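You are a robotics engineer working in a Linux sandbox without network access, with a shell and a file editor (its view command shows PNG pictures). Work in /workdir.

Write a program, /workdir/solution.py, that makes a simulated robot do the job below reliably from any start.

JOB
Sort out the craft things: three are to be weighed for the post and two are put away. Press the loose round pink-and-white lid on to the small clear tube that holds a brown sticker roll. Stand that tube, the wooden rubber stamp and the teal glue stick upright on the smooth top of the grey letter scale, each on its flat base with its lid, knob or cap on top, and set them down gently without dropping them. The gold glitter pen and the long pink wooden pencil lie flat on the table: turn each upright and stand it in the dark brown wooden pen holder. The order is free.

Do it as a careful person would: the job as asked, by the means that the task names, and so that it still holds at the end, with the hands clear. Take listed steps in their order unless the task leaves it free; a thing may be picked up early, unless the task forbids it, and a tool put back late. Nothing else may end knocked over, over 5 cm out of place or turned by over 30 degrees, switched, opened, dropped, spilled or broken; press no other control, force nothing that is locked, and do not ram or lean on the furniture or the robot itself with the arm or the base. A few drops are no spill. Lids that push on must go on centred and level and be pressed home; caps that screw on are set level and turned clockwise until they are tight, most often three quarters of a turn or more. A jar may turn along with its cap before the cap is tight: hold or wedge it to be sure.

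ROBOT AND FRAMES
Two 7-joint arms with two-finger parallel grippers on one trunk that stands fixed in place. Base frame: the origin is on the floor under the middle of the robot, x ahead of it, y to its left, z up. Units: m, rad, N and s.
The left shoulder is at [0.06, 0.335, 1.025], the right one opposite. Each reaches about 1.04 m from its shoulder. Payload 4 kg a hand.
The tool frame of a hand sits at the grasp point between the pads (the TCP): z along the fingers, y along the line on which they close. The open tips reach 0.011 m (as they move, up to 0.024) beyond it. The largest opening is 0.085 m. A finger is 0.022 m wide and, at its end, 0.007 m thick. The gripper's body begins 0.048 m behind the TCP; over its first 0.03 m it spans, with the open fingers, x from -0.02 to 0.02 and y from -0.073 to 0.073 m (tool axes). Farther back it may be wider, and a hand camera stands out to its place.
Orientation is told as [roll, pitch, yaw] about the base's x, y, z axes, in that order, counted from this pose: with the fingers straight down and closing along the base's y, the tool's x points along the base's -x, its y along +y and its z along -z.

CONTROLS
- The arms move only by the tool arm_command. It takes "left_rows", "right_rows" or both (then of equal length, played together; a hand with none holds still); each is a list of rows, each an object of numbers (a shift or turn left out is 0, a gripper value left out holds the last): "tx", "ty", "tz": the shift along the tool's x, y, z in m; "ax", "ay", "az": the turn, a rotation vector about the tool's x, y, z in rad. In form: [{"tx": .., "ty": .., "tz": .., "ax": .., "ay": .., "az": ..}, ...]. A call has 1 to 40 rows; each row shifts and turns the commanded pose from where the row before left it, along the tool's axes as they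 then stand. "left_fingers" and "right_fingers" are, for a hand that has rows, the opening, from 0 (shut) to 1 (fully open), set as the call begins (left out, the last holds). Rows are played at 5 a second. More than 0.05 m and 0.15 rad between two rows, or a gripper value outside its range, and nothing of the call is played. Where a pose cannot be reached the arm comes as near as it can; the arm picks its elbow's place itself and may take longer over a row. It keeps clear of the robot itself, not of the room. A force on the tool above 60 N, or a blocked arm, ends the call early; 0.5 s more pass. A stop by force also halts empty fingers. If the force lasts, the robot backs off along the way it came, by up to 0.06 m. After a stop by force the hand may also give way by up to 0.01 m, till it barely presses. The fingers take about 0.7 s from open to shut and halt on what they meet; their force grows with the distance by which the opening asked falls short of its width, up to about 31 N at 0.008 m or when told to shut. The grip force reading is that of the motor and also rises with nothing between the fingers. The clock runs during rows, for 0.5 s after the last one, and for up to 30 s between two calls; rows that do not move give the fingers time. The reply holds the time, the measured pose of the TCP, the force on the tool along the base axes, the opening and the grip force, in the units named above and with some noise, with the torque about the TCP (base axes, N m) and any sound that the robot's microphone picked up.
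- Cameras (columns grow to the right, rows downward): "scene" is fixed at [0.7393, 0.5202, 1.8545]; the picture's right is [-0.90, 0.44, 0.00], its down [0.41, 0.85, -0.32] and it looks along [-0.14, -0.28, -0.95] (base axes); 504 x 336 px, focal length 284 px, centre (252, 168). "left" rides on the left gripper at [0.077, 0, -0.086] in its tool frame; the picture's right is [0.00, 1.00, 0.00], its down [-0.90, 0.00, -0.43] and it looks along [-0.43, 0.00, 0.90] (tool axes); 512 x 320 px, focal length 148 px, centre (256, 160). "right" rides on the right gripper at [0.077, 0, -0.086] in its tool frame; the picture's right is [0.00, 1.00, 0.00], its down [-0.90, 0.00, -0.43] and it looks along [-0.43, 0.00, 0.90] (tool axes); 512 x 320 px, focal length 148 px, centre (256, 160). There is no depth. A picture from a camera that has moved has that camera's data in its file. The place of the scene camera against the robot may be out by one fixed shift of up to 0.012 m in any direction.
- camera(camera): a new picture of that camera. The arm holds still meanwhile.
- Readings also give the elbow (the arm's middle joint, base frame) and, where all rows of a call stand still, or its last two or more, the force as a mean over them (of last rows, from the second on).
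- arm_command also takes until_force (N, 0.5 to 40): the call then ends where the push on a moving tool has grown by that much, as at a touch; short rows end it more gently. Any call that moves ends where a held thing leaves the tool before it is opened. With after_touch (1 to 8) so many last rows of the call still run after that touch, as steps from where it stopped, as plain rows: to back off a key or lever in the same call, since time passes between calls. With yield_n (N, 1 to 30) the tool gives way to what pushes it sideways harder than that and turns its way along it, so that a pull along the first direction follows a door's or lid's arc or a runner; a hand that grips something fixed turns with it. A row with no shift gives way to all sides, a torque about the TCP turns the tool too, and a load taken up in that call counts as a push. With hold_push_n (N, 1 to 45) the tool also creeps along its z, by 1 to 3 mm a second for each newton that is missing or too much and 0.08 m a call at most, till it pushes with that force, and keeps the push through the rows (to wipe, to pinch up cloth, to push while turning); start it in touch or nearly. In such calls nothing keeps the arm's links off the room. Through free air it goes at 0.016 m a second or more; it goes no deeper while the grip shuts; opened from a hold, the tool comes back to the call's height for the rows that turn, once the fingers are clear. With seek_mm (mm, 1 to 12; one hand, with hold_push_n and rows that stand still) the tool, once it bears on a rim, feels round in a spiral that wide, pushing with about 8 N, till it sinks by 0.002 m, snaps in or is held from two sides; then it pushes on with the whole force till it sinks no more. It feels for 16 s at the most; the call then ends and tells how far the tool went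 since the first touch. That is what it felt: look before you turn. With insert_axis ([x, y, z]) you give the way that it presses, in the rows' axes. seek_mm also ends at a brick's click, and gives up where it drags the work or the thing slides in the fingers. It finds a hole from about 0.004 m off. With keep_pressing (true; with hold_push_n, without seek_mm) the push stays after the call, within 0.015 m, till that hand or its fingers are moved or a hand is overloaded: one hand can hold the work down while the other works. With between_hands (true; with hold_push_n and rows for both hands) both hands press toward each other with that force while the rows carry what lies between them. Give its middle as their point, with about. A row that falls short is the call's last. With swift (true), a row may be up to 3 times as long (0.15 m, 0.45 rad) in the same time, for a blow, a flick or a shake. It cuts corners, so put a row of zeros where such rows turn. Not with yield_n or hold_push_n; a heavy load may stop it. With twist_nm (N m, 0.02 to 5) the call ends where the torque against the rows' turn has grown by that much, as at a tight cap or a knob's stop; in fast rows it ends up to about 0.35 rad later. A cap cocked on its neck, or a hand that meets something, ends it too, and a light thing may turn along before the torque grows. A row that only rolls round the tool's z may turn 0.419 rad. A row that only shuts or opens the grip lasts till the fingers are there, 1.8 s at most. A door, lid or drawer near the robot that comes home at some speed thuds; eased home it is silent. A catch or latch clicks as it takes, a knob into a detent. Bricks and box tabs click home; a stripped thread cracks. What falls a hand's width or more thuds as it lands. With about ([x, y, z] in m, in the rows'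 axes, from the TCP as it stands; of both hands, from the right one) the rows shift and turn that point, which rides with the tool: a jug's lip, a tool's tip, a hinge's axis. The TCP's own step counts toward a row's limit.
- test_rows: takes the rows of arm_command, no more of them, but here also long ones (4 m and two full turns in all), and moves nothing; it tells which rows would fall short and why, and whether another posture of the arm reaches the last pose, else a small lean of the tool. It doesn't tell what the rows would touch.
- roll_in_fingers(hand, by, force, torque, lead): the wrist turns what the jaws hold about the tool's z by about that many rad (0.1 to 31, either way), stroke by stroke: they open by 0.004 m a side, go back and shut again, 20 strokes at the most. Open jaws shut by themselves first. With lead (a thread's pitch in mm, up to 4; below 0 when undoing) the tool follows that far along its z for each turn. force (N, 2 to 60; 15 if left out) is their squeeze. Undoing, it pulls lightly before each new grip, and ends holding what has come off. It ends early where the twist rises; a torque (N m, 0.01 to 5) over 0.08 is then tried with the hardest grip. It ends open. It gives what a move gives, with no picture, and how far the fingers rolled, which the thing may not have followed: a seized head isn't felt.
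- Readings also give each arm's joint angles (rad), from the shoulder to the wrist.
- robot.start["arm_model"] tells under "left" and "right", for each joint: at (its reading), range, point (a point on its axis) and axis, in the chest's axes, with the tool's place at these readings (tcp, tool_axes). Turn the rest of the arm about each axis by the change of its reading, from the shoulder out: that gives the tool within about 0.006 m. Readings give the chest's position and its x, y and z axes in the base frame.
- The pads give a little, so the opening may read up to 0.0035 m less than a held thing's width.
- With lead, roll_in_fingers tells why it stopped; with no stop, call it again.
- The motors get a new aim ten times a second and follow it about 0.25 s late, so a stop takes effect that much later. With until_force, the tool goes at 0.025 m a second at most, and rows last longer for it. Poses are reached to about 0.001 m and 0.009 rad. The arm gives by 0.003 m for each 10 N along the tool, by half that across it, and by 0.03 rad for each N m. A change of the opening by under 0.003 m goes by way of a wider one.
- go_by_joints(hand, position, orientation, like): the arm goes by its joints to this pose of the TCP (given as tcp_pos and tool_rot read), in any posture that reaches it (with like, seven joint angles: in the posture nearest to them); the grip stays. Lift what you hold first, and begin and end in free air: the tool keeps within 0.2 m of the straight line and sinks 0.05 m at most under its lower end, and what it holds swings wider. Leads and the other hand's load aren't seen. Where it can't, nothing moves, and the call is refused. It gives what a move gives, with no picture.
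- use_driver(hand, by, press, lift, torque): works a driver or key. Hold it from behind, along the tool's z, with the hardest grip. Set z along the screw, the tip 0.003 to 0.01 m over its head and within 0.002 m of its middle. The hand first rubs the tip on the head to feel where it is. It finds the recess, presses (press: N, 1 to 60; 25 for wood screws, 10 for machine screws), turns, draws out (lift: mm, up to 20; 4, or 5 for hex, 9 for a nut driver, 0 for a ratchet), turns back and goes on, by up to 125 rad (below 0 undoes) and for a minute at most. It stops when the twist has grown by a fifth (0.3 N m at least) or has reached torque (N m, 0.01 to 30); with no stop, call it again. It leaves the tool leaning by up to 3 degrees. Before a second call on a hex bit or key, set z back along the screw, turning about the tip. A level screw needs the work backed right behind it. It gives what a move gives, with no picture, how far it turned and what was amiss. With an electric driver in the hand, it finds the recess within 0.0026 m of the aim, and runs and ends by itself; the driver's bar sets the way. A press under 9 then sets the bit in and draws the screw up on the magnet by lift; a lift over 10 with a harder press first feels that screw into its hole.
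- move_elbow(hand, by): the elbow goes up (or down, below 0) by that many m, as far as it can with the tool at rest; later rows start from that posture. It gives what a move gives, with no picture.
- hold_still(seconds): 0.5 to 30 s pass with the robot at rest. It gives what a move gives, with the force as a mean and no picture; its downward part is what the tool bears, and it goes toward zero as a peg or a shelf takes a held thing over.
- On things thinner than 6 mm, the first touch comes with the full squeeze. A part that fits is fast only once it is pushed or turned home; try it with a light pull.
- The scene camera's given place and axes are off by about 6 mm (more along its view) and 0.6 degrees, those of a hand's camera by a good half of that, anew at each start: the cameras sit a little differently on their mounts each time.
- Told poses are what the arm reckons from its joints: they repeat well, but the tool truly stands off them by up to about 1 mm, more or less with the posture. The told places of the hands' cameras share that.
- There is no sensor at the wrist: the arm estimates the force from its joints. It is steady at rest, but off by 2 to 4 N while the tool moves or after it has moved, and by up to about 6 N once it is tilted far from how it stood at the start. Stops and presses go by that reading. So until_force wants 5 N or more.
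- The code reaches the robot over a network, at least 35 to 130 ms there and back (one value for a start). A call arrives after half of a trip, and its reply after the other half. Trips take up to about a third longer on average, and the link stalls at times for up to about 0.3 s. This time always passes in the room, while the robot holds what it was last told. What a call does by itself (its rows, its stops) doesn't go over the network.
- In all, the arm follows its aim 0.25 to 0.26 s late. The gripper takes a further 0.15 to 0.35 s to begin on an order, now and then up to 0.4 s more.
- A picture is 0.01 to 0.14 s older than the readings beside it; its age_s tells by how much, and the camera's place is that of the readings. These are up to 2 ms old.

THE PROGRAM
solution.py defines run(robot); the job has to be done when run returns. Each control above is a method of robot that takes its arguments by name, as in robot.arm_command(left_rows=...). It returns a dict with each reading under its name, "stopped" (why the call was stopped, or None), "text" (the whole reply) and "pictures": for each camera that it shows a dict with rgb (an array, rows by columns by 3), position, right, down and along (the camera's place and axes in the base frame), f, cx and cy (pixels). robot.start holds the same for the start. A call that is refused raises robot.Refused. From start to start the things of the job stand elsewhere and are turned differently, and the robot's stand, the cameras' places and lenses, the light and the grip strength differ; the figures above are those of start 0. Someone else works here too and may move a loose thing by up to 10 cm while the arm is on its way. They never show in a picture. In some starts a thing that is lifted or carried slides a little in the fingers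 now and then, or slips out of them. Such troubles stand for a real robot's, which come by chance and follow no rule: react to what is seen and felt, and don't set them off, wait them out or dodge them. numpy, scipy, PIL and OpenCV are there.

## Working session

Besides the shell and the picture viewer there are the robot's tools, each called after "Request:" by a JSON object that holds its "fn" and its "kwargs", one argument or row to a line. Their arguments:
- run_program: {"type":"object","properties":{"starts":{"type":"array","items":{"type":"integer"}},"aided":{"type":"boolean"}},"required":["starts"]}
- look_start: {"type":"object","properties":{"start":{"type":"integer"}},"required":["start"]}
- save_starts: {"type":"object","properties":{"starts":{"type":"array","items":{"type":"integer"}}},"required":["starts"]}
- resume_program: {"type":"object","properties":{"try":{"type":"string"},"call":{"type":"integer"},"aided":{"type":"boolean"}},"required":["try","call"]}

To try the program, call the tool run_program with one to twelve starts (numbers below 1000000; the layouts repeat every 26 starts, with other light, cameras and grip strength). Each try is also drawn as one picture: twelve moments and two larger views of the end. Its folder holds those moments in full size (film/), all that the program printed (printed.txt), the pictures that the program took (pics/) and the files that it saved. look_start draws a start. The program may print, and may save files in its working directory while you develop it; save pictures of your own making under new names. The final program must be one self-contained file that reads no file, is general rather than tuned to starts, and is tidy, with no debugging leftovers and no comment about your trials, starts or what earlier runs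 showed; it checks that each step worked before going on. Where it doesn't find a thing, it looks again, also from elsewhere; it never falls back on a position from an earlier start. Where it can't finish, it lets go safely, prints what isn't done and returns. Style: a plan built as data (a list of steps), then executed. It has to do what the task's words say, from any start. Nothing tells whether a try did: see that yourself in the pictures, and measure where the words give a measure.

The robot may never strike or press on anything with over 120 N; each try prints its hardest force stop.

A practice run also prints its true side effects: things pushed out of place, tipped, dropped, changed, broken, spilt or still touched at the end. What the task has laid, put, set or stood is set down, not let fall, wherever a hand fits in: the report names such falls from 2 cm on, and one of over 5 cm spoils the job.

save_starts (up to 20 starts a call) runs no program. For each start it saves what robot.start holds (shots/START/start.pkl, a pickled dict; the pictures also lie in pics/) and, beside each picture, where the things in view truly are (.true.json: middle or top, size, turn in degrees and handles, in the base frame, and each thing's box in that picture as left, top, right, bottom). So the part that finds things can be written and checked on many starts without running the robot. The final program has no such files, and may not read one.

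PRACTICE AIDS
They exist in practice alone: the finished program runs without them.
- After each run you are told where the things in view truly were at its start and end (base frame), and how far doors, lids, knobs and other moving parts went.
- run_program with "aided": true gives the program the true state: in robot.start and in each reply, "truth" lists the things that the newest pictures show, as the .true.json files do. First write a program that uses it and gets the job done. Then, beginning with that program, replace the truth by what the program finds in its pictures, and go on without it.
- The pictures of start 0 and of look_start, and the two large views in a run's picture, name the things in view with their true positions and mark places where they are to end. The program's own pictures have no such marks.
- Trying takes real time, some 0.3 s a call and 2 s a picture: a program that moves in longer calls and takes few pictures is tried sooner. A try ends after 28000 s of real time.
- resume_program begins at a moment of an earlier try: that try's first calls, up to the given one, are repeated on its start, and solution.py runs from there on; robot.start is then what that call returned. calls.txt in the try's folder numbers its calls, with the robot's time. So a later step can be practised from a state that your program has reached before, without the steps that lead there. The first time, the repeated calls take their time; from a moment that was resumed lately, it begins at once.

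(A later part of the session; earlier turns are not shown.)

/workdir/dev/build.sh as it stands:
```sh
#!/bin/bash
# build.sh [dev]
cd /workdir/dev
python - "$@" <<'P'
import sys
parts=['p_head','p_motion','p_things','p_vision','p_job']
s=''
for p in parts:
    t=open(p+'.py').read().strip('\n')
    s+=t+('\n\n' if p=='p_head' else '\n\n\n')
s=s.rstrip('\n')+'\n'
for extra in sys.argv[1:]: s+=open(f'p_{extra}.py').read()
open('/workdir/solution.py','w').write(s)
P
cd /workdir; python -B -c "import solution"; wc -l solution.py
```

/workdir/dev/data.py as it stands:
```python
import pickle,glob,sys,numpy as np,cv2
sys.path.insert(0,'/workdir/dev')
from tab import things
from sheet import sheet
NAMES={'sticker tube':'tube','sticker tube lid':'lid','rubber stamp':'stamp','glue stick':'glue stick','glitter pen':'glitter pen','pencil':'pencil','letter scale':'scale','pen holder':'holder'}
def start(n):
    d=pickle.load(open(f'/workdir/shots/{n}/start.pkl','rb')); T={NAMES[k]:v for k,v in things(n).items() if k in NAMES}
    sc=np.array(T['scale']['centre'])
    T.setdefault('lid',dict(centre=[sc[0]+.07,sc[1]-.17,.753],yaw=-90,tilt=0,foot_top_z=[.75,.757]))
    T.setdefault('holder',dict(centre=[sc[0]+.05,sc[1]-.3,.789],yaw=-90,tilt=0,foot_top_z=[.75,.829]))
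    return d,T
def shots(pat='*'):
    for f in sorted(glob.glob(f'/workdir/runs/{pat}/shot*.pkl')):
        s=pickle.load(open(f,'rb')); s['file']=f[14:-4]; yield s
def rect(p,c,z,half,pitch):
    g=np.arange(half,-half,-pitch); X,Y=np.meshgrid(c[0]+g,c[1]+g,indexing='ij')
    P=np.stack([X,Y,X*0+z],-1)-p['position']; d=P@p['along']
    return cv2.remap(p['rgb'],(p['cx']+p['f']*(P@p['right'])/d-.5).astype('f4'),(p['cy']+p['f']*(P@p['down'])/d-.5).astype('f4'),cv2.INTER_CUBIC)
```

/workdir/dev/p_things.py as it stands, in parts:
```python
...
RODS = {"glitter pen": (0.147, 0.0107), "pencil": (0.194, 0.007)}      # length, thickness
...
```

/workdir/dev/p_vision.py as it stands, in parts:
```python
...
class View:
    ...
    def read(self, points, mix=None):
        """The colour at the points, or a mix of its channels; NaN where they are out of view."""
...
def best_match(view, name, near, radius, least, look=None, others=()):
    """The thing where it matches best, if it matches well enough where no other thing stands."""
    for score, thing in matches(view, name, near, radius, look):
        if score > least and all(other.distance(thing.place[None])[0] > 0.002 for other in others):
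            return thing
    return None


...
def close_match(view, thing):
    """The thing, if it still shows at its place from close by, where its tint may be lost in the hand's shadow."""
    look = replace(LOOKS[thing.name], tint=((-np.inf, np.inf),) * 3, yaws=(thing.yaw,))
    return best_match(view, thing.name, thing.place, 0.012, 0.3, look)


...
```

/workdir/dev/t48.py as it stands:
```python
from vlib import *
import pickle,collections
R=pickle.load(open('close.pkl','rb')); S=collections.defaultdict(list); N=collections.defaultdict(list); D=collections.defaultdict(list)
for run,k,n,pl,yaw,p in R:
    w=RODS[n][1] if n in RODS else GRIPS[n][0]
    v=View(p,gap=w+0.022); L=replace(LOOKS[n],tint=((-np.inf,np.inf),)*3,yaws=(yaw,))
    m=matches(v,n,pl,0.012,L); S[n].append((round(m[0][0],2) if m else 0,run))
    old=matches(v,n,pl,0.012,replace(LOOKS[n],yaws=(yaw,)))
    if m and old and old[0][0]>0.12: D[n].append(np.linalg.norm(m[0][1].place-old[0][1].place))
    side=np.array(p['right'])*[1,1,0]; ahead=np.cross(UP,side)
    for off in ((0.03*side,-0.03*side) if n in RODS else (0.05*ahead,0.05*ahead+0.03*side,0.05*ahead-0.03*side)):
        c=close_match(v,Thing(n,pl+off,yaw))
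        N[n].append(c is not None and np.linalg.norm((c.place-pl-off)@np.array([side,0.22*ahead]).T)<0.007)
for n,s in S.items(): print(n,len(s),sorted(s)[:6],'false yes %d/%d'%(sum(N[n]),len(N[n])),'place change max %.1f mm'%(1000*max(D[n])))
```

```bash
cd /workdir; cat dev/p_job.py
```

```text
# ---------------------------------------------------------------- the job

SAFE_HEIGHT = 0.90          # a TCP this high passes over all that stands on the table or the scale
LIFT = 0.034                # upright things are carried this far over the table
DESK = np.array([0.68, 0.05, TABLE])        # the middle of what the arms reach of the table
LOW_VIEW, VIEW, HIGH_VIEW = 0.94, 1.01, 1.09   # heights of a hand's camera
TRIES = 4

Grasp = namedtuple("Grasp", "arm name pose gap")


class Job:
    """What is known of the things, and the skills that the plan is made of."""

    def __init__(self, robot):
        self.robot = robot
        self.arms = {side: Arm(robot, side) for side in ("left", "right")}
        self.things = {}
        self.load = None        # balls in the tool frame that fill what is being carried
        self.grasp = None       # how and where it was picked up
        self.half = None        # the half of the holder that was free
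        self.filled = {}        # for each stowed rod, how much stuck out of the holder before it
        self.toured = False

    # ------------------------------------------------------------ getting about

    def others(self, *names):
        return [thing for name, thing in self.things.items() if name not in names]

    def body(self, gap):
        return hand_balls(gap) if self.load is None else np.vstack([hand_balls(gap), self.load])

    def take_arm(self, side):
        """The arm of this side, with the other one out of its way."""
        self.park(self.arms["left" if side == "right" else "right"])
        return self.arms[side]

    def arm_for(self, point):
        return self.take_arm("left" if point[1] > 0.05 else "right")

    def park(self, arm):
        if np.linalg.norm((arm.place - arm.parking)[:2]) > 0.02:
            self.travel(arm, (arm.parking, attitude(arm.outward(arm.parking))))

    def travel(self, arm, goal, *skip, floor=SAFE_HEIGHT, gap=None, step=0.04, via=()):
        """Goes to the goal by the lowest way that keeps clear of the things."""
        body, things = self.body(max(arm.gap, gap or 0)), self.others(*skip) + [Thing("table", DESK)]
        wanted = min(0.015, clearance([arm.pose], body, things), clearance([goal], body, things)) - 0.002
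        routes = []
        for height in np.arange(floor, 1.12, 0.02):
            stops = [(at_height(place, max(place[2], height)), axes) for place, axes in (arm.pose, *via, goal)]
            route = stops[int(arm.place[2] > height - 0.003):] + [goal] * int(goal[0][2] < height)
            routes.append((clearance(arm.path(route, 0.015, 0.1), body, things), route))
            if routes[-1][0] >= wanted:
                break
        arm.move(*max(routes, key=lambda item: item[0])[1], step=step, gap=gap)

    def best_pose(self, arm, choices, body, *skip, rise=0.03):
        """Of (cost, place, axes) choices, the cheapest pose that is in reach and has room."""
        things, rated = self.others(*skip), []
        for cost, place, axes in choices:
            if min(arm.spare_reach(place, axes), arm.spare_reach(place + rise * UP, axes)) >= 0:
                room = clearance([(place + z * UP, axes) for z in (0, 0.015, 0.035, 0.07)], body, things)
                if room > -0.002:
                    rated.append((cost + 150 * max(0.012 - room, 0) + 20 * (room < 0.003), place, axes))
        if not rated:
            raise Setback(f"the {arm.side} arm has no room or reach for it")
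        return min(rated, key=lambda item: item[0])[1:]

    # ------------------------------------------------------------ looking

    def overview(self):
        for arm in self.arms.values():
            self.park(arm)
        return View(self.robot.camera(camera="scene")["pictures"]["scene"])

    def look_down(self, arm, point, heading, lowest=VIEW):
        """A view from straight over the point, from as low as there is room."""
        choices = []
        for height, offset in product(np.arange(lowest, 1.2, 0.02), (0, -0.4, 0.4)):
            axes = attitude(heading + offset, CAMERA_LEAN)
            place = arm.within_reach(at_height(point, height) - axes @ CAMERA_AT, axes)
            place -= 0.006 * bearing(arm.outward(place))
            choices.append((10 * height + abs(offset), place, axes))
        self.travel(arm, self.best_pose(arm, choices, hand_balls(FULL_GAP), rise=0), gap=FULL_GAP)
        return arm.look()

    def leads(self, name, height):
        """Places and heights from which to look for a thing: where it was, where the scene camera has it, all over."""
        if name in self.things:
            yield self.things[name].place, height
            yield self.things[name].place, HIGH_VIEW
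        for score, thing in matches(self.overview(), name, DESK, 0.8)[:3]:
            if score > 0.2:
                yield thing.place, VIEW
        for y, x in product(np.arange(-0.55, 0.7, 0.18), (0.58, 0.76)):
            yield np.array([x, y, TABLE]), HIGH_VIEW

    def locate(self, name, side=None, lowest=VIEW):
        """Finds a thing with a hand's camera straight over it; gives the arm, the thing and the view."""
        contents = ("pens in holder", *self.filled) if name == "holder" else ()
        others = [thing for thing in self.others(name, *contents) if not thing.rough]
        yaw = self.things[name].yaw if name in self.things else 0.0
        for least in (0.6, 0.45):
            for near, height in self.leads(name, lowest):
                for agreement in (0.03, 0.012):     # what is found afresh has to show at the same place twice
                    arm = self.take_arm(side) if side else self.arm_for(near)
                    view = self.look_down(arm, near, square_to(yaw, arm.outward(near)), height)
                    found = best_match(view, name, near, 0.14, least, others=others)
                    if found is None:
                        break
                    if np.linalg.norm(found.place - near) < agreement and height < HIGH_VIEW:
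                        self.things[name] = found
                        return arm, found, view
                    near, yaw, height = found.place, found.yaw, VIEW
        self.things.pop(name, None)
        raise Lost(f"the {name} is nowhere to be seen")

    def locate_holder(self):
        """Finds the holder, and its free half by that being dark; gives it, and how much sticks out of that half."""
        _, holder, view = self.locate("holder")
        self.half = self.half or min((1, -1), key=lambda half: brightness_in(view, holder, half))
        room = (0.019, -0.018 * self.half, 0.014, 0.018, 0.004, 0.155)
        self.things["pens in holder"] = replace(holder, blocks=[room])
        return holder, area_over_wall(view, holder, self.half)

    def calibrate(self, side):
        """Finds how a hand's camera sits on its mount, by the scale's size and by viewing it from three sides."""
        arm, scale, view = self.locate("scale", side)
        arm.camera_shift = arm.camera_shift + [0, 0, nearer_by(view, scale)]
        effects, places = [], []
        for swivel in (-1.3, 0.0, 1.3):
            view = self.look_down(arm, scale.place, arm.outward(scale.place) + swivel)
            found = best_match(view, "scale", scale.place, 0.025, 0.6)
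            if found is None:
                raise Setback("the scale is out of sight")
            effects.append(np.c_[np.eye(2), -view.axes[:2, :2].T])
            places.append(found.place[:2])
        fit, misfit, *_ = np.linalg.lstsq(np.vstack(effects), np.concatenate(places), rcond=None)
        if misfit[0] > 0.004 ** 2:
            raise Setback("the views of the scale disagree")
        arm.camera_shift = arm.camera_shift + [*fit[2:], 0]

    def calibrated(self, side):
        return self.arms[side].camera_shift[:2].any()

    def sketch(self):
        """Finds the things roughly in the scene camera's picture, so as to keep clear of them."""
        view = self.overview()
        for name in LOOSE + ("scale", "holder"):
            found = best_match(view, name, DESK, 0.8, 0.3, others=self.others(name))
            if found is not None:
                self.things[name] = replace(found, rough=True)

    def sketched(self):
        return bool(self.things)

    def survey(self):
        """Finds each thing exactly, going along the table."""
        self.locate_holder()
        for name in sorted(LOOSE, key=lambda name: self.things[name].place[1] if name in self.things else 1):
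            with suppress(Lost):
                self.locate(name)
        self.toured = True

    def surveyed(self):
        return self.toured

    # ------------------------------------------------------------ picking up

    def upright_grips(self, arm, thing):
        width, height, ahead, leans = GRIPS[thing.name]
        for offset, lean in product(np.linspace(-1.5, 1.5, 11), leans):
            axes = attitude(arm.outward(thing.place) + offset, lean)
            place = thing.point(0, 0, height) - ahead * axes[:, 2]
            place[2] = max(place[2], thing.place[2] + tip_depth(axes, width) + 0.001)
            yield 0.5 * abs(offset) + 0.4 * leans.index(lean), place, axes

    def rod_grips(self, arm, thing):
        """Grips near the end that is to be on top, with the camera toward it; for the pen that is best its button."""
        length, width = RODS[thing.name]
        insets = (0.036, 0.046) if thing.name == "glitter pen" else (0.027,)
        leans, rolls = np.linspace(-0.1, 0.4, 11), np.linspace(-0.5, 0.5, 21)
        for end, lean, roll, inset in product((0, np.pi), leans, rolls, insets):
            axes = attitude(thing.yaw + end, -lean, roll)
            point = thing.place + (length / 2 - inset) * bearing(thing.yaw + end) + width / 2 * UP
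            height = thing.place[2] + tip_depth(axes, width) - 0.0005 - 0.012 * abs(roll)   # both tips brush the table
            place = point + axes[:, 2] * (height - point[2]) / axes[2, 2]
            cost = 0.3 * abs(arm.twist(place, axes)) + 20 * abs(lean) + 4 * abs(roll) + 25 * roll ** 2 + 20 * inset
            yield cost + 5 * (thing.name == "glitter pen" and end == 0), place, axes

    def pick(self, name):
        """Grips a thing, having checked from close by that it is still there; gives the arm and the thing."""
        width = RODS[name][1] if name in RODS else GRIPS[name][0]
        grips, leeway = (self.rod_grips, 0.0015) if name in RODS else (self.upright_grips, 0.004)
        opening, rise = width + 0.022, 0.03 if name in RODS or name == "lid" else 0.06
        arm, thing, _ = self.locate(name, lowest=LOW_VIEW if name == "glitter pen" else VIEW)
        place, axes = self.best_pose(arm, grips(arm, thing), hand_balls(opening), name)
        self.travel(arm, (arm.within_reach(place + rise * UP, axes), axes), gap=opening)
        close = close_match(arm.look(), thing)
        if close is None or np.linalg.norm((close.place - thing.place) @ axes * [0.22, 1, 0]) > 0.007:
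            raise Setback(f"the {name} is no longer under the hand")
        hover = 0.003 + 0.023 * abs(axes[2, 1])         # one finger of a rolled hand comes down sooner
        arm.move((place + rise / 2 * UP, axes), (place + hover * UP, axes), step=0.015, within=0.0015)
        arm.touch(place, axes, force=12, step=0.0015)
        gap = arm.grip(0)
        if abs(gap - width) > leeway:
            arm.grip(opening)
            for rod in RODS:
                if name in RODS and abs(gap - RODS[rod][1]) < leeway:       # the one rod was taken for the other
                    self.things[rod] = replace(self.things.pop(name), name=rod)
            raise Setback(f"the fingers did not close on the {name}")
        balls = thing.balls()
        self.load = np.c_[(balls[:, :3] - arm.place) @ arm.axes, balls[:, 3]]
        self.grasp = Grasp(arm, name, arm.pose, arm.gap)
        return arm, thing

    def feel_load(self):
        """Notes whether what is carried has left the fingers; it is then expected under them."""
        if self.load is not None and self.grasp.arm.gap < self.grasp.gap - 0.003:
            arm, name, *_ = self.grasp
            under = at_height(arm.place + arm.axes @ self.load[:, :3].mean(0), TABLE)
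            self.things[name] = replace(self.things[name], place=under, rough=True)
            self.load = None

    def check_grip(self):
        self.feel_load()
        if self.load is None:
            raise Setback(f"the {self.grasp.name} slipped out of the fingers")

    def let_go(self, arm, by):
        arm.grip(arm.gap + by)
        self.load = None

    def recover(self):
        """Straightens the arms, sets down what is still held where it was taken from, and lifts the hands clear."""
        self.feel_load()
        for arm in self.arms.values():
            if arm.contorted:
                arm.straighten()
        if self.load is not None:
            arm, name, (place, axes), _ = self.grasp
            self.travel(arm, (place + 0.025 * UP, axes), name, floor=place[2] + LIFT, step=0.025)
            arm.touch(place, axes, force=5)
            self.let_go(arm, 0.02)
        for arm in self.arms.values():
            if arm.place[2] < SAFE_HEIGHT - 0.02:
                arm.rise(SAFE_HEIGHT)

    # ------------------------------------------------------------ skills

    def stow(self, name, slot):
        """Turns a pen or pencil upright and stands it in the holder, beside the pens that lean in it."""
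        holder, area = self.locate_holder()
        arm, rod = self.pick(name)
        length, width = RODS[name]
        place, axes = arm.pose
        down = bearing(rod.yaw) * -np.sign(bearing(rod.yaw) @ axes[:, 0])
        tip = (rod.place + width / 2 * UP + length / 2 * down - place) @ axes * [1, 0, 1]
        pitch = np.arcsin(down @ axes[:, 2])
        arm.move((arm.within_reach(place + 0.03 * UP, axes), axes), step=0.01)
        self.check_grip()

        slant = (FOOT_BACK + HOLDER_ROOM - width / 2) / (HOLDER_RIM - HOLDER_FLOOR)
        tilt = turn(turn(holder.yaw * UP) @ [-0.05 * self.half, slant, 0])      # much as it will lean on the far wall
        way = tilt @ -UP
        mouth = holder.point(HOLDER_ROOM - width / 2, slot * self.half, HOLDER_RIM - TABLE)
        foot = mouth + way * (HOLDER_FLOOR - HOLDER_RIM) / way[2]
        choices = []
        for offset in np.linspace(-0.9, 0.9, 13):   # coming in over the free half keeps the fingers off the other pens
            axes = tilt @ attitude(holder.yaw + offset, np.pi / 2 - pitch)
            choices.append((abs(offset + 0.6 * self.half), foot - axes @ tip, axes))
        place, axes = self.best_pose(arm, choices, hand_balls(width + 0.012), name, rise=0.15)
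        entry = holder.point(0, (0.007 + slot / 2) * self.half, HOLDER_RIM - TABLE)     # well away from the walls
        above = entry - 0.085 * way - axes @ tip
        ahead = bearing(heading_of(axes[:, 2]))
        turning = arm.place + np.clip(0.62 - arm.place[0], 0, 0.1) * bearing(0)
        via = [(at_height(turning, SAFE_HEIGHT), attitude(arm.outward(turning), -pitch)),
               (at_height(above - 0.04 * ahead, above[2]), attitude(arm.outward(above), 1.4 - pitch))]
        self.travel(arm, (above, axes), name, via=via, step=0.03)
        self.check_grip()
        arm.move((above + 0.065 * way, axes), step=0.015, within=0.001)
        arm.touch(place - 0.003 * way, axes, step=0.003)    # just short of the floor, so that a pen does not click
        self.check_grip()
        if (place - arm.place) @ way > 0.025:
            arm.move((above, axes), step=0.01)
            raise Setback(f"the {name} did not go into the holder")
        self.let_go(arm, 0.012)
        self.filled[name] = area if self.filled else 0.0
        room = (length / 7, length / 4 * self.half, length / 9, length / 5, 0.005, length)
        self.things[name] = replace(holder, blocks=[room])
        aside = arm.place + 0.004 * self.half * np.cross(UP, ahead)     # so that it does not rest on a finger
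        arm.move((aside, axes), (aside, axes), (aside - 0.06 * ahead + 0.012 * UP, axes), step=0.015)
        arm.straighten()

    def stowed(self, name, _):
        if name in self.filled and self.locate_holder()[1] < self.filled[name] + 8e-5:
            del self.filled[name], self.things[name]
        return name in self.filled

    def close_tube(self):
        """Presses the lid on to the tube till it snaps home."""
        _, tube, _ = self.locate("tube")
        arm, lid = self.pick("lid")
        place, axes = arm.pose
        held = (lid.place - place) @ axes * [1, 0, 1]
        arm.move((place + 0.02 * UP, axes), step=0.01)
        self.check_grip()
        seat = tube.point(0, 0, TUBE_HEIGHT) - axes @ held
        self.travel(arm, (seat + 0.02 * UP, axes), "lid", floor=seat[2] + 0.02, step=0.03)
        self.check_grip()
        arm.move((seat + 0.005 * UP, axes), step=0.01, within=0.0006)
        arm.heard = ""
        arm.touch(seat - 0.012 * UP, axes, force=18, step=0.001)
        if "snap" not in arm.heard:
            arm.move((seat + 0.02 * UP, axes), step=0.01)
            raise Setback("the lid did not snap on")
        self.let_go(arm, 0.02)
        del self.things["lid"], self.things["tube"]
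        self.things["closed tube"] = replace(tube, name="closed tube")
        arm.move((arm.place + 0.03 * UP, axes))

    def tube_closed(self):
        return "closed tube" in self.things

    def weigh(self, name, spot):
        """Stands an upright thing on the scale's pan."""
        if name == "closed tube" and not self.tube_closed():
            raise Lost("the tube has no lid on")
        _, scale, _ = self.locate("scale")
        arm, thing = self.pick(name)
        place, axes = arm.pose
        held = (thing.place - place) @ axes * [1, 0, 1]
        arm.move((place + LIFT * UP, axes), step=0.01)
        self.check_grip()
        foot = scale.point(PAN_AHEAD + spot[0], spot[1], SCALE_TOP - TABLE)
        choices = []
        for offset in np.linspace(-1.2, 1.2, 9):
            turned = turn((arm.outward(foot) + offset - swing_and_yaw(axes)[1]) * UP) @ axes
            choices.append((abs(offset), foot - turned @ held, turned))
        goal, turned = self.best_pose(arm, choices, self.body(arm.gap + 0.02), name, "scale")
        self.travel(arm, (at_height(goal, place[2] + LIFT), turned), name, "scale", floor=place[2] + LIFT, step=0.025)
        self.check_grip()
        arm.touch(goal - 0.008 * UP, turned, force=5, step=0.0015)
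        self.check_grip()
        self.let_go(arm, 0.02)
        self.things[name] = replace(thing, place=foot, yaw=thing.yaw + heading_of((turned @ axes.T)[:, 0]))
        arm.move((arm.place + 0.06 * UP, turned), step=0.015)

    def on_scale(self, name, _):
        thing, scale = self.things.get(name), self.things.get("scale")
        if not (thing and scale) or np.linalg.norm((thing.place - scale.point(PAN_AHEAD, 0))[:2]) > PAN_RADIUS:
            return False
        thing.place[2] = SCALE_TOP
        arm = self.arm_for(thing.place)
        stands = top_shows(self.look_down(arm, thing.place, arm.outward(thing.place)), thing)
        if not stands:
            thing.place[2] = TABLE
        return stands

    # ------------------------------------------------------------ working through the plan

    def achieve(self, step):
        """Works at a step till its check holds; tells whether it does."""
        for tries_left in range(TRIES, -1, -1):
            try:
                self.recover()
                if step.check(self, *step.arguments):
                    return True
                if tries_left:
                    step.skill(self, *step.arguments)
            except (Setback, self.robot.Refused) as setback:
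                print(f"{step.words}: {setback}")
                if isinstance(setback, Lost):
                    break
        return False

    def withdraw(self):
        with suppress(Setback, self.robot.Refused):
            self.recover()
        for arm in self.arms.values():
            with suppress(Setback, self.robot.Refused):
                self.park(arm)


Step = namedtuple("Step", "words skill check arguments")

PREPARE = [
    Step("get an overview", Job.sketch, Job.sketched, ()),
    Step("calibrate the left camera", Job.calibrate, Job.calibrated, ("left",)),
    Step("calibrate the right camera", Job.calibrate, Job.calibrated, ("right",)),
    Step("find the things", Job.survey, Job.surveyed, ()),
]

# A spot is on the pan from its middle, a rod's slot is along the holder from its middle.
PLAN = [
    Step("press the lid on to the tube", Job.close_tube, Job.tube_closed, ()),
    Step("stand the tube on the scale", Job.weigh, Job.on_scale, ("closed tube", (0.0, -0.042))),
    Step("stand the glitter pen in the holder", Job.stow, Job.stowed, ("glitter pen", 0.027)),
    Step("stand the pencil in the holder", Job.stow, Job.stowed, ("pencil", 0.014)),
    Step("stand the stamp on the scale", Job.weigh, Job.on_scale, ("stamp", (0.028, 0.022))),
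    Step("stand the glue stick on the scale", Job.weigh, Job.on_scale, ("glue stick", (-0.038, 0.03))),
]


def run(robot):
    job = Job(robot)
    for step in PREPARE:
        job.achieve(step)
    for _ in range(2):          # the second pass checks that everything still holds
        undone = [step.words for step in PLAN if not job.achieve(step)]
    job.withdraw()
    print("Not done: " + "; ".join(undone) if undone else "The job is done.")
```

```bash
cd /workdir/dev; export OMP_NUM_THREADS=1 OPENBLAS_NUM_THREADS=1
python - <<'P'
s=open('p_vision.py').read()
s=s.replace("return best_match(view, thing.name, thing.place, 0.012, 0.3, look)","return best_match(view, thing.name, thing.place, 0.012, 0.3 if thing.name in RODS else 0.6, look)")
open('p_vision.py','w').write(s)
P
cat vlib.py | head -30; time python t48.py
```

```text
import sys; sys.path.insert(0,'/workdir/dev')
from data import *
for f in ('p_head','p_motion','p_things','p_vision'): exec(compile(open(f'/workdir/dev/{f}.py').read(),f,'exec'))
def tpos(n,x):
    p=np.array([*x['centre'][:2],x['foot_top_z'][0]])
    return p-(0.005*bearing(np.radians(x['yaw'])) if n=='glitter pen' else 0), np.radians(x['yaw']+(90 if n in('scale','holder') else 0))
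lid 62 [(0.88, '94'), (0.98, '72'), (1.0, '58'), (1.0, '62'), (1.0, '63'), (1.01, '262148')] false yes 0/186 place change max 0.0 mm
closed tube 63 [(0.91, '53'), (0.91, '67'), (0.93, '70'), (0.94, '57'), (0.94, '714290'), (0.95, '50')] false yes 0/189 place change max 0.0 mm
glitter pen 66 [(0, '65'), (0, '85'), (0.0, '86'), (0.64, '73'), (0.71, '905003'), (0.86, '47')] false yes 0/132 place change max 0.0 mm
pencil 64 [(0, '54'), (0.46, '89'), (0.49, '262148'), (0.52, '131071'), (0.53, '59'), (0.53, '72')] false yes 0/128 place change max 0.0 mm
stamp 62 [(0.8, '53'), (0.8, '79'), (0.8, '94'), (0.82, '66'), (0.82, '88'), (0.83, '46')] false yes 0/186 place change max 0.0 mm
glue stick 60 [(0.8, '73'), (0.88, '47'), (0.9, '50'), (0.9, '66'), (0.9, '714290'), (0.9, '78')] false yes 0/180 place change max 0.0 mm
real	0m7.170s
user	0m5.327s
sys	0m0.512s
```

```bash
cd /workdir; dev/build.sh; awk 'length>120{print FILENAME": "FNR}' solution.py; python -m pyflakes solution.py 2>&1 | head; diff solution.py dev/solution_v044.py; cp solution.py dev/solution_v045.py
```

```text
1058 solution.py
python3.13: No module named pyflakes
506c506
< def rough_matches(view, look, places, count=4):
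---
> def rough_matches(view, look, places, yaws, count=4):
509c509
<     for yaw in look.yaws:
---
>     for yaw in yaws:
577c577
< def matches(view, name, near, radius, look=None):
---
> def matches(view, name, near, radius, yaws=None):
579c579
<     look = look or LOOKS[name]
---
>     look = LOOKS[name]
589c589
<     for place, yaw in rough_matches(view, look, places) if len(places) else ():
---
>     for place, yaw in rough_matches(view, look, places, yaws or look.yaws) if len(places) else ():
604c604
< def best_match(view, name, near, radius, least, look=None, others=()):
---
> def best_match(view, name, near, radius, least, yaws=None, others=()):
606c606
<     for score, thing in matches(view, name, near, radius, look):
---
>     for score, thing in matches(view, name, near, radius, yaws):
621,626d620
< def close_match(view, thing):
<     """The thing, if it still shows at its place from close by, where its tint may be lost in the hand's shadow."""
<     look = replace(LOOKS[thing.name], tint=((-np.inf, np.inf),) * 3, yaws=(thing.yaw,))
<     return best_match(view, thing.name, thing.place, 0.012, 0.3 if thing.name in RODS else 0.6, look)
< 
< 
845c839
<         close = close_match(arm.look(), thing)
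---
>         close = best_match(arm.look(), name, thing.place, 0.012, 0.12, [thing.yaw])
```

Request:
{"fn": "run_program", "kwargs": {
  "starts": [95,96,98,99,100,101,102,103,104,105,106,107]
}}

```text
start 95: the program ran to its end; ended at 343 s after 167 calls; force stops 0; side effects: none; picture: runs/045_start95/film.png
truly, at the start (base frame, m): sticker tube middle [0.6, -0.07, 0.776], turned -90.0 degrees; rubber stamp middle [0.681, 0.469, 0.789], turned 92.0 degrees; letter scale pan top [0.648, 0.1, 0.768], turned -90.0 degrees; glue stick middle [0.655, 0.219, 0.798], turned -128.0 degrees; glitter pen middle [0.689, -0.374, 0.756], turned -91.0 degrees; pen holder top [0.68, -0.2, 0.753], turned -90.0 degrees; pencil middle [0.678, 0.343, 0.754], turned 22.0 degrees; letter scale tare button middle [0.544, 0.045, 0.769], slid to -0.0 (shut 0.0, open 0.002); book charm pen middle [0.688, -0.209, 0.828], turned -160.0 degrees; letter scale middle [0.63, 0.1, 0.759], turned -90.0 degrees; sticker roll middle [0.6, -0.07, 0.776], turned -90.0 degrees; gel pen middle [0.69, -0.233, 0.824], turned 170.0 degrees; pen holder middle [0.68, -0.2, 0.789], turned -90.0 degrees; sticker tube lid middle [0.7, -0.07, 0.753], turned -90.0 degrees
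truly, at the end (base frame, m): sticker tube middle [0.65, 0.056, 0.794], turned -84.0 degrees; rubber stamp middle [0.677, 0.123, 0.807], turned 61.0 degrees; letter scale pan top [0.648, 0.1, 0.768], turned -90.0 degrees; glue stick middle [0.61, 0.13, 0.816], turned -138.0 degrees; glitter pen middle [0.687, -0.17, 0.821], turned -166.0 degrees; pen holder top [0.68, -0.2, 0.753], turned -90.0 degrees; pencil middle [0.698, -0.18, 0.847], turned 12.0 degrees
truly, parts that move: letter scale tare button slides from 0 (shut) to 2 (open) mm: -0 at the start, -0 to -0 on the way, -0 at the end; stapler arm turns from 0 (shut) to 9 (open) degrees: -0 at the start, -0 to -0 on the way, -0 at the end; pen button slides from 0 (shut) to 4 (open) mm: -0 at the start, -0 to -0 on the way, -0 at the end
The job is done.

start 96: the program ran to its end; ended at 332 s after 168 calls; force stops 0; side effects: none; picture: runs/045_start96/film.png
truly, at the start (base frame, m): sticker tube middle [0.65, -0.17, 0.776], turned -90.0 degrees; rubber stamp middle [0.782, 0.214, 0.789], turned -25.0 degrees; letter scale pan top [0.698, 0.0, 0.768], turned -90.0 degrees; glue stick middle [0.72, 0.338, 0.798], turned 53.0 degrees; glitter pen middle [0.72, -0.423, 0.756], turned -43.0 degrees; pen holder top [0.73, -0.3, 0.753], turned -90.0 degrees; pencil middle [0.668, 0.45, 0.754], turned 158.0 degrees; book charm pen middle [0.738, -0.31, 0.828], turned -160.0 degrees; sticker roll middle [0.65, -0.17, 0.776], turned -90.0 degrees; gel pen middle [0.74, -0.333, 0.824], turned 170.0 degrees; pen holder middle [0.73, -0.3, 0.789], turned -90.0 degrees; sticker tube lid middle [0.75, -0.17, 0.753], turned -90.0 degrees; letter scale middle [0.68, 0.0, 0.759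], turned -90.0 degrees
truly, at the end (base frame, m): sticker tube middle [0.699, -0.043, 0.794], turned -81.0 degrees; rubber stamp middle [0.728, 0.021, 0.807], turned -40.0 degrees; letter scale pan top [0.698, 0.0, 0.768], turned -90.0 degrees; glue stick middle [0.663, 0.029, 0.816], turned 25.0 degrees; glitter pen middle [0.738, -0.272, 0.821], turned -166.0 degrees; pen holder top [0.73, -0.3, 0.753], turned -90.0 degrees; pencil middle [0.748, -0.285, 0.846], turned -166.0 degrees
truly, parts that move: letter scale tare button slides from 0 (shut) to 2 (open) mm: -0 at the start, -0 to -0 on the way, -0 at the end; stapler arm turns from 0 (shut) to 9 (open) degrees: -0 at the start, -0 to -0 on the way, -0 at the end; pen button slides from 0 (shut) to 4 (open) mm: -0 at the start, -0 to -0 on the way, -0 at the end
The job is done.

start 98: the program ran to its end; ended at 357 s after 170 calls; force stops 0; side effects: none; picture: runs/045_start98/film.png
truly, at the start (base frame, m): sticker tube middle [0.65, -0.07, 0.776], turned -90.0 degrees; rubber stamp middle [0.595, 0.354, 0.789], turned -108.0 degrees; letter scale pan top [0.698, 0.1, 0.768], turned -90.0 degrees; glue stick middle [0.547, 0.238, 0.798], turned -32.0 degrees; glitter pen middle [0.702, -0.325, 0.756], turned 114.0 degrees; pen holder top [0.73, -0.2, 0.753], turned -90.0 degrees; pencil middle [0.707, 0.52, 0.754], turned 94.0 degrees; book charm pen middle [0.738, -0.21, 0.828], turned -160.0 degrees; gel pen middle [0.74, -0.233, 0.824], turned 170.0 degrees; sticker roll middle [0.65, -0.07, 0.776], turned -90.0 degrees; pen holder middle [0.73, -0.2, 0.789], turned -90.0 degrees; letter scale tare button middle [0.594, 0.045, 0.769], slid to -0.0 (shut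 0.0, open 0.002); sticker tube lid middle [0.75, -0.07, 0.753], turned -90.0 degrees; letter scale middle [0.68, 0.1, 0.759], turned -90.0 degrees; bear sticky note pack middle [0.876, -0.18, 0.752], turned -90.0 degrees
truly, at the end (base frame, m): sticker tube middle [0.7, 0.057, 0.794], turned -83.0 degrees; rubber stamp middle [0.727, 0.121, 0.807], turned -127.0 degrees; letter scale pan top [0.698, 0.1, 0.768], turned -90.0 degrees; glue stick middle [0.662, 0.129, 0.816], turned -39.0 degrees; glitter pen middle [0.738, -0.17, 0.821], turned -153.0 degrees; pen holder top [0.73, -0.2, 0.753], turned -90.0 degrees; pencil middle [0.748, -0.185, 0.847], turned 10.0 degrees
truly, parts that move: letter scale tare button slides from 0 (shut) to 2 (open) mm: -0 at the start, -0 to -0 on the way, -0 at the end; stapler arm turns from 0 (shut) to 9 (open) degrees: -0 at the start, -0 to -0 on the way, -0 at the end; pen button slides from 0 (shut) to 4 (open) mm: -0 at the start, -0 to -0 on the way, -0 at the end
The job is done.

start 99: the program ran to its end; ended at 348 s after 164 calls; force stops 0; side effects: none; picture: runs/045_start99/film.png
truly, at the start (base frame, m): sticker tube middle [0.6, -0.12, 0.776], turned -90.0 degrees; rubber stamp middle [0.742, 0.405, 0.789], turned 78.0 degrees; letter scale pan top [0.648, 0.05, 0.768], turned -90.0 degrees; glue stick middle [0.629, 0.341, 0.798], turned 43.0 degrees; glitter pen middle [0.48, -0.439, 0.756], turned -90.0 degrees; pen holder top [0.68, -0.25, 0.753], turned -90.0 degrees; pencil middle [0.723, 0.552, 0.754], turned -134.0 degrees; sticker roll middle [0.6, -0.12, 0.776], turned -90.0 degrees; book charm pen middle [0.688, -0.259, 0.828], turned -160.0 degrees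; gel pen middle [0.69, -0.283, 0.824], turned 170.0 degrees; pen holder middle [0.68, -0.25, 0.789], turned -90.0 degrees; letter scale tare button middle [0.544, -0.005, 0.769], slid to -0.0 (shut 0.0, open 0.002); sticker tube lid middle [0.7, -0.12, 0.753], turned -90.0 degrees; letter scale middle [0.63, 0.05, 0.759], turned -90.0 degrees; bear sticky note pack middle [0.826, -0.23, 0.752], turned -90.0 degrees; wrapped craft mat middle [0.831, -0.139, 0.751], turned -91.0 degrees
truly, at the end (base frame, m): sticker tube middle [0.648, 0.007, 0.794], turned -82.0 degrees; rubber stamp middle [0.677, 0.071, 0.807], turned 49.0 degrees; letter scale pan top [0.648, 0.05, 0.768], turned -90.0 degrees; glue stick middle [0.611, 0.079, 0.816], turned 17.0 degrees; glitter pen middle [0.688, -0.223, 0.821], turned -165.0 degrees; pen holder top [0.68, -0.25, 0.753], turned -90.0 degrees; pencil middle [0.698, -0.236, 0.846], turned 10.0 degrees; gel pen middle [0.69, -0.283, 0.824], turned 170.0 degrees
truly, parts that move: letter scale tare button slides from 0 (shut) to 2 (open) mm: -0 at the start, -0 to -0 on the way, -0 at the end; pen button slides from 0 (shut) to 4 (open) mm: -0 at the start, -0 to -0 on the way, -0 at the end; stapler arm turns from 0 (shut) to 9 (open) degrees: -0 at the start, -0 to -0 on the way, -0 at the end
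The job is done.

start 100: the program ran to its end; ended at 346 s after 172 calls; force stops 0; side effects: none; picture: runs/045_start100/film.png
truly, at the start (base frame, m): sticker tube middle [0.65, -0.12, 0.776], turned -90.0 degrees; rubber stamp middle [0.729, 0.237, 0.789], turned -73.0 degrees; letter scale pan top [0.698, 0.05, 0.768], turned -90.0 degrees; glue stick middle [0.774, 0.316, 0.798], turned -142.0 degrees; glitter pen middle [0.728, -0.449, 0.756], turned 144.0 degrees; pen holder top [0.73, -0.25, 0.753], turned -90.0 degrees; pencil middle [0.609, 0.337, 0.754], turned 33.0 degrees; letter scale tare button middle [0.594, -0.005, 0.769], slid to -0.0 (shut 0.0, open 0.002); letter scale middle [0.68, 0.05, 0.759], turned -90.0 degrees; sticker roll middle [0.65, -0.12, 0.776], turned -90.0 degrees; book charm pen middle [0.738, -0.26, 0.828], turned -160.0 degrees; gel pen middle [0.74, -0.283, 0.824], turned 170.0 degrees; pen holder middle [0.73, -0.25, 0.789], turned -90.0 degrees; sticker tube lid middle [0.75, -0.12, 0.753], turned -90.0 degrees
truly, at the end (base frame, m): sticker tube middle [0.697, 0.009, 0.794], turned -82.0 degrees; rubber stamp middle [0.726, 0.071, 0.807], turned -86.0 degrees; letter scale pan top [0.698, 0.05, 0.768], turned -90.0 degrees; glue stick middle [0.661, 0.08, 0.816], turned -164.0 degrees; glitter pen middle [0.738, -0.222, 0.821], turned -169.0 degrees; pen holder top [0.73, -0.25, 0.753], turned -90.0 degrees; pencil middle [0.748, -0.234, 0.846], turned 8.0 degrees
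truly, parts that move: letter scale tare button slides from 0 (shut) to 2 (open) mm: -0 at the start, -0 to -0 on the way, -0 at the end; pen button slides from 0 (shut) to 4 (open) mm: -0 at the start, -0 to -0 on the way, -0 at the end
The job is done.

start 101: the program ran to its end; ended at 359 s after 177 calls; force stops 0; side effects: none; picture: runs/045_start101/film.png
truly, at the start (base frame, m): sticker tube middle [0.7, -0.12, 0.776], turned -90.0 degrees; rubber stamp middle [0.796, 0.433, 0.789], turned -40.0 degrees; letter scale pan top [0.748, 0.05, 0.768], turned -90.0 degrees; glue stick middle [0.6, 0.435, 0.798], turned -19.0 degrees; glitter pen middle [0.636, -0.388, 0.756], turned 88.0 degrees; pen holder top [0.78, -0.25, 0.753], turned -90.0 degrees; pencil middle [0.755, 0.325, 0.754], turned 22.0 degrees; sticker roll middle [0.7, -0.12, 0.776], turned -90.0 degrees; book charm pen middle [0.788, -0.26, 0.828], turned -160.0 degrees; gel pen middle [0.79, -0.283, 0.824], turned 170.0 degrees; letter scale tare button middle [0.644, -0.005, 0.769], slid to -0.0 (shut 0.0, open 0.002); pen holder middle [0.78, -0.25, 0.789], turned -90.0 degrees; letter scale middle [0.73, 0.05, 0.759], turned -90.0 degrees; sticker tube lid middle [0.8, -0.12, 0.753], turned -90.0 degrees
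truly, at the end (base frame, m): sticker tube middle [0.748, 0.01, 0.794], turned -82.0 degrees; rubber stamp middle [0.776, 0.073, 0.807], turned -67.0 degrees; letter scale pan top [0.748, 0.05, 0.768], turned -90.0 degrees; glue stick middle [0.709, 0.081, 0.816], turned -50.0 degrees; glitter pen middle [0.788, -0.22, 0.821], turned -163.0 degrees; pen holder top [0.78, -0.25, 0.753], turned -90.0 degrees; pencil middle [0.798, -0.231, 0.846], turned 14.0 degrees
truly, parts that move: letter scale tare button slides from 0 (shut) to 2 (open) mm: -0 at the start, -0 to -0 on the way, -0 at the end; pen button slides from 0 (shut) to 4 (open) mm: -0 at the start, -0 to -0 on the way, -0 at the end; stapler arm turns from 0 (shut) to 9 (open) degrees: -0 at the start, -0 to -0 on the way, -0 at the end
stand the pencil in the holder: the pencil is no longer under the hand
The job is done.

start 102: the program ran to its end; ended at 333 s after 170 calls; force stops 0; side effects: none; picture: runs/045_start102/film.png
truly, at the start (base frame, m): sticker tube middle [0.65, -0.12, 0.776], turned -90.0 degrees; rubber stamp middle [0.58, 0.356, 0.789], turned -167.0 degrees; letter scale pan top [0.698, 0.05, 0.768], turned -90.0 degrees; glue stick middle [0.733, 0.346, 0.798], turned 66.0 degrees; glitter pen middle [0.63, -0.325, 0.756], turned -171.0 degrees; pen holder top [0.73, -0.25, 0.753], turned -90.0 degrees; pencil middle [0.766, 0.487, 0.754], turned 40.0 degrees; sticker roll middle [0.65, -0.12, 0.776], turned -90.0 degrees; book charm pen middle [0.738, -0.26, 0.828], turned -160.0 degrees; letter scale tare button middle [0.594, -0.005, 0.769], slid to -0.0 (shut 0.0, open 0.002); gel pen middle [0.74, -0.283, 0.824], turned 170.0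 degrees; pen holder middle [0.73, -0.25, 0.789], turned -90.0 degrees; sticker tube lid middle [0.75, -0.12, 0.753], turned -90.0 degrees; letter scale middle [0.68, 0.05, 0.759], turned -90.0 degrees
truly, at the end (base frame, m): sticker tube middle [0.699, 0.008, 0.794], turned -81.0 degrees; rubber stamp middle [0.725, 0.07, 0.807], turned 169.0 degrees; letter scale pan top [0.698, 0.05, 0.768], turned -90.0 degrees; glue stick middle [0.658, 0.08, 0.816], turned 42.0 degrees; glitter pen middle [0.737, -0.223, 0.82], turned -169.0 degrees; pen holder top [0.73, -0.25, 0.753], turned -90.0 degrees; pencil middle [0.747, -0.233, 0.846], turned -168.0 degrees
truly, parts that move: letter scale tare button slides from 0 (shut) to 2 (open) mm: -0 at the start, -0 to -0 on the way, -0 at the end; stapler arm turns from 0 (shut) to 9 (open) degrees: -0 at the start, -0 to -0 on the way, -0 at the end; pen button slides from 0 (shut) to 4 (open) mm: -0 at the start, -0 to -0 on the way, -0 at the end
The job is done.

start 103: the program ran to its end; ended at 354 s after 169 calls; force stops 0; side effects: none; picture: runs/045_start103/film.png
truly, at the start (base frame, m): sticker tube middle [0.6, -0.17, 0.776], turned -90.0 degrees; rubber stamp middle [0.513, 0.303, 0.789], turned 135.0 degrees; letter scale pan top [0.648, 0.0, 0.768], turned -90.0 degrees; glue stick middle [0.712, 0.359, 0.798], turned -3.0 degrees; glitter pen middle [0.549, -0.51, 0.756], turned -49.0 degrees; pen holder top [0.68, -0.3, 0.753], turned -90.0 degrees; pencil middle [0.592, 0.447, 0.754], turned -87.0 degrees; letter scale middle [0.63, 0.0, 0.759], turned -90.0 degrees; letter scale tare button middle [0.544, -0.055, 0.769], slid to -0.0 (shut 0.0, open 0.002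); sticker roll middle [0.6, -0.17, 0.776], turned -90.0 degrees; book charm pen middle [0.688, -0.309, 0.828], turned -160.0 degrees; gel pen middle [0.69, -0.333, 0.824], turned 170.0 degrees; pen holder middle [0.68, -0.3, 0.789], turned -90.0 degrees; sticker tube lid middle [0.7, -0.17, 0.753], turned -90.0 degrees; bird bookmark middle [0.852, -0.015, 0.765], turned -90.0 degrees; zebra bookmark middle [0.833, -0.071, 0.765], turned -90.0 degrees
truly, at the end (base frame, m): sticker tube middle [0.647, -0.042, 0.794], turned -80.0 degrees; rubber stamp middle [0.679, 0.022, 0.807], turned 112.0 degrees; letter scale pan top [0.648, 0.0, 0.768], turned -90.0 degrees; glue stick middle [0.613, 0.03, 0.816], turned -33.0 degrees; glitter pen middle [0.688, -0.274, 0.821], turned -166.0 degrees; pen holder top [0.68, -0.3, 0.753], turned -90.0 degrees; pencil middle [0.697, -0.285, 0.848], turned -166.0 degrees; gel pen middle [0.69, -0.333, 0.824], turned 170.0 degrees; book charm pen middle [0.688, -0.309, 0.828], turned -160.0 degrees
truly, parts that move: letter scale tare button slides from 0 (shut) to 2 (open) mm: -0 at the start, -0 to -0 on the way, -0 at the end; stapler arm turns from 0 (shut) to 9 (open) degrees: -0 at the start, -0 to -0 on the way, -0 at the end; pen button slides from 0 (shut) to 4 (open) mm: -0 at the start, -0 to -0 on the way, -0 at the end
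The job is done.

start 104: the program ran to its end; ended at 351 s after 186 calls; force stops 0; side effects: none; picture: runs/045_start104/film.png
truly, at the start (base frame, m): sticker tube middle [0.65, -0.12, 0.776], turned -90.0 degrees; rubber stamp middle [0.581, 0.364, 0.789], turned -36.0 degrees; letter scale pan top [0.698, 0.05, 0.768], turned -90.0 degrees; glue stick middle [0.762, 0.319, 0.798], turned 81.0 degrees; glitter pen middle [0.598, -0.395, 0.756], turned -165.0 degrees; pen holder top [0.73, -0.25, 0.753], turned -90.0 degrees; pencil middle [0.73, 0.587, 0.754], turned -83.0 degrees; sticker roll middle [0.65, -0.12, 0.776], turned -90.0 degrees; letter scale tare button middle [0.594, -0.005, 0.769], slid to -0.0 (shut 0.0, open 0.002); book charm pen middle [0.738, -0.26, 0.828], turned -160.0 degrees; gel pen middle [0.74, -0.283, 0.824], turned 170.0 degrees; letter scale middle [0.68, 0.05, 0.759], turned -90.0 degrees; pen holder middle [0.73, -0.25, 0.789], turned -90.0 degrees; sticker tube lid middle [0.75, -0.12, 0.753], turned -90.0 degrees
truly, at the end (base frame, m): sticker tube middle [0.697, 0.01, 0.794], turned -82.0 degrees; rubber stamp middle [0.726, 0.073, 0.807], turned -60.0 degrees; letter scale pan top [0.698, 0.05, 0.768], turned -90.0 degrees; glue stick middle [0.659, 0.081, 0.816], turned 59.0 degrees; glitter pen middle [0.738, -0.22, 0.821], turned -157.0 degrees; pen holder top [0.73, -0.25, 0.753], turned -90.0 degrees; pencil middle [0.748, -0.233, 0.847], turned 10.0 degrees
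truly, parts that move: letter scale tare button slides from 0 (shut) to 2 (open) mm: -0 at the start, -0 to -0 on the way, -0 at the end; stapler arm turns from 0 (shut) to 9 (open) degrees: -0 at the start, -0 to -0 on the way, -0 at the end; pen button slides from 0 (shut) to 4 (open) mm: -0 at the start, -0 to -0 on the way, -0 at the end
The job is done.

start 105: the program ran to its end; ended at 378 s after 201 calls; force stops 0; side effects: none; picture: runs/045_start105/film.png
truly, at the start (base frame, m): sticker tube middle [0.7, -0.17, 0.776], turned -90.0 degrees; rubber stamp middle [0.676, 0.149, 0.789], turned -133.0 degrees; letter scale pan top [0.748, 0.0, 0.768], turned -90.0 degrees; glue stick middle [0.772, 0.278, 0.798], turned 64.0 degrees; glitter pen middle [0.756, -0.464, 0.756], turned -134.0 degrees; pen holder top [0.78, -0.3, 0.753], turned -90.0 degrees; pencil middle [0.581, 0.458, 0.754], turned -88.0 degrees; sticker roll middle [0.7, -0.17, 0.776], turned -90.0 degrees; letter scale tare button middle [0.644, -0.055, 0.769], slid to -0.0 (shut 0.0, open 0.002); book charm pen middle [0.788, -0.309, 0.828], turned -160.0 degrees; gel pen middle [0.79, -0.333, 0.824], turned 170.0 degrees; pen holder middle [0.78, -0.3, 0.789], turned -90.0 degrees; letter scale middle [0.73, 0.0, 0.759], turned -90.0 degrees; sticker tube lid middle [0.8, -0.17, 0.753], turned -90.0 degrees
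truly, at the end (base frame, m): sticker tube middle [0.748, -0.042, 0.794], turned -81.0 degrees; rubber stamp middle [0.776, 0.021, 0.807], turned -140.0 degrees; letter scale pan top [0.748, 0.0, 0.768], turned -90.0 degrees; glue stick middle [0.711, 0.029, 0.816], turned 43.0 degrees; pencil middle [0.798, -0.286, 0.846], turned -169.0 degrees
truly, parts that move: letter scale tare button slides from 0 (shut) to 2 (open) mm: -0 at the start, -0 to -0 on the way, -0 at the end; stapler arm turns from 0 (shut) to 9 (open) degrees: -0 at the start, -0 to -0 on the way, -0 at the end; pen button slides from 0 (shut) to 4 (open) mm: -0 at the start, -0 to -0 on the way, -0 at the end
The job is done.

start 106: the program ran to its end; ended at 349 s after 172 calls; force stops 0; side effects: none; picture: runs/045_start106/film.png
truly, at the start (base frame, m): sticker tube middle [0.65, -0.07, 0.776], turned -90.0 degrees; rubber stamp middle [0.785, 0.323, 0.789], turned 118.0 degrees; letter scale pan top [0.698, 0.1, 0.768], turned -90.0 degrees; glue stick middle [0.736, 0.428, 0.798], turned 82.0 degrees; glitter pen middle [0.602, -0.209, 0.756], turned -136.0 degrees; pen holder top [0.73, -0.2, 0.753], turned -90.0 degrees; pencil middle [0.629, 0.479, 0.754], turned -1.0 degrees; sticker roll middle [0.65, -0.07, 0.776], turned -90.0 degrees; book charm pen middle [0.738, -0.21, 0.828], turned -160.0 degrees; letter scale tare button middle [0.594, 0.045, 0.769], slid to -0.0 (shut 0.0, open 0.002); gel pen middle [0.74, -0.233, 0.824], turned 170.0 degrees; pen holder middle [0.73, -0.2, 0.789], turned -90.0 degrees; sticker tube lid middle [0.75, -0.07, 0.753], turned -90.0 degrees; letter scale middle [0.68, 0.1, 0.759], turned -90.0 degrees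; wrapped craft mat middle [0.881, -0.089, 0.751], turned -91.0 degrees; bear sticky note pack middle [0.876, -0.18, 0.752], turned -90.0 degrees
truly, at the end (base frame, m): sticker tube middle [0.698, 0.059, 0.794], turned -83.0 degrees; rubber stamp middle [0.726, 0.121, 0.807], turned 101.0 degrees; letter scale pan top [0.698, 0.1, 0.768], turned -90.0 degrees; glue stick middle [0.659, 0.13, 0.816], turned 55.0 degrees; glitter pen middle [0.737, -0.172, 0.821], turned -171.0 degrees; pen holder top [0.73, -0.2, 0.753], turned -90.0 degrees; pencil middle [0.747, -0.185, 0.846], turned -169.0 degrees
truly, parts that move: letter scale tare button slides from 0 (shut) to 2 (open) mm: -0 at the start, -0 to -0 on the way, -0 at the end; pen button slides from 0 (shut) to 4 (open) mm: -0 at the start, -0 to -0 on the way, -0 at the end; stapler arm turns from 0 (shut) to 9 (open) degrees: -0 at the start, -0 to -0 on the way, -0 at the end
The job is done.

start 107: the program ran to its end; ended at 348 s after 178 calls; force stops 0; side effects: none; picture: runs/045_start107/film.png
truly, at the start (base frame, m): sticker tube middle [0.6, -0.12, 0.776], turned -90.0 degrees; rubber stamp middle [0.715, 0.336, 0.789], turned -61.0 degrees; letter scale pan top [0.648, 0.05, 0.768], turned -90.0 degrees; glue stick middle [0.494, 0.29, 0.798], turned -28.0 degrees; glitter pen middle [0.49, -0.185, 0.756], turned 77.0 degrees; pen holder top [0.68, -0.25, 0.753], turned -90.0 degrees; pencil middle [0.558, 0.502, 0.754], turned -180.0 degrees; sticker roll middle [0.6, -0.12, 0.776], turned -90.0 degrees; book charm pen middle [0.688, -0.26, 0.828], turned -160.0 degrees; gel pen middle [0.69, -0.283, 0.824], turned 170.0 degrees; letter scale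 tare button middle [0.544, -0.005, 0.769], slid to -0.0 (shut 0.0, open 0.002); pen holder middle [0.68, -0.25, 0.789], turned -90.0 degrees; letter scale middle [0.63, 0.05, 0.759], turned -90.0 degrees; sticker tube lid middle [0.7, -0.12, 0.753], turned -90.0 degrees
truly, at the end (base frame, m): sticker tube middle [0.651, 0.011, 0.794], turned -82.0 degrees; rubber stamp middle [0.677, 0.072, 0.807], turned -85.0 degrees; letter scale pan top [0.648, 0.05, 0.768], turned -90.0 degrees; glue stick middle [0.61, 0.081, 0.816], turned -47.0 degrees; glitter pen middle [0.687, -0.224, 0.821], turned -166.0 degrees; pen holder top [0.68, -0.25, 0.753], turned -90.0 degrees; pencil middle [0.697, -0.234, 0.846], turned -166.0 degrees
truly, parts that move: letter scale tare button slides from 0 (shut) to 2 (open) mm: -0 at the start, -0 to -0 on the way, -0 at the end; stapler arm turns from 0 (shut) to 9 (open) degrees: -0 at the start, -0 to -0 on the way, -0 at the end; pen button slides from 0 (shut) to 4 (open) mm: -0 at the start, -0 to -0 on the way, -0 at the end
stand the pencil in the holder: the pencil is no longer under the hand
The job is done.
```

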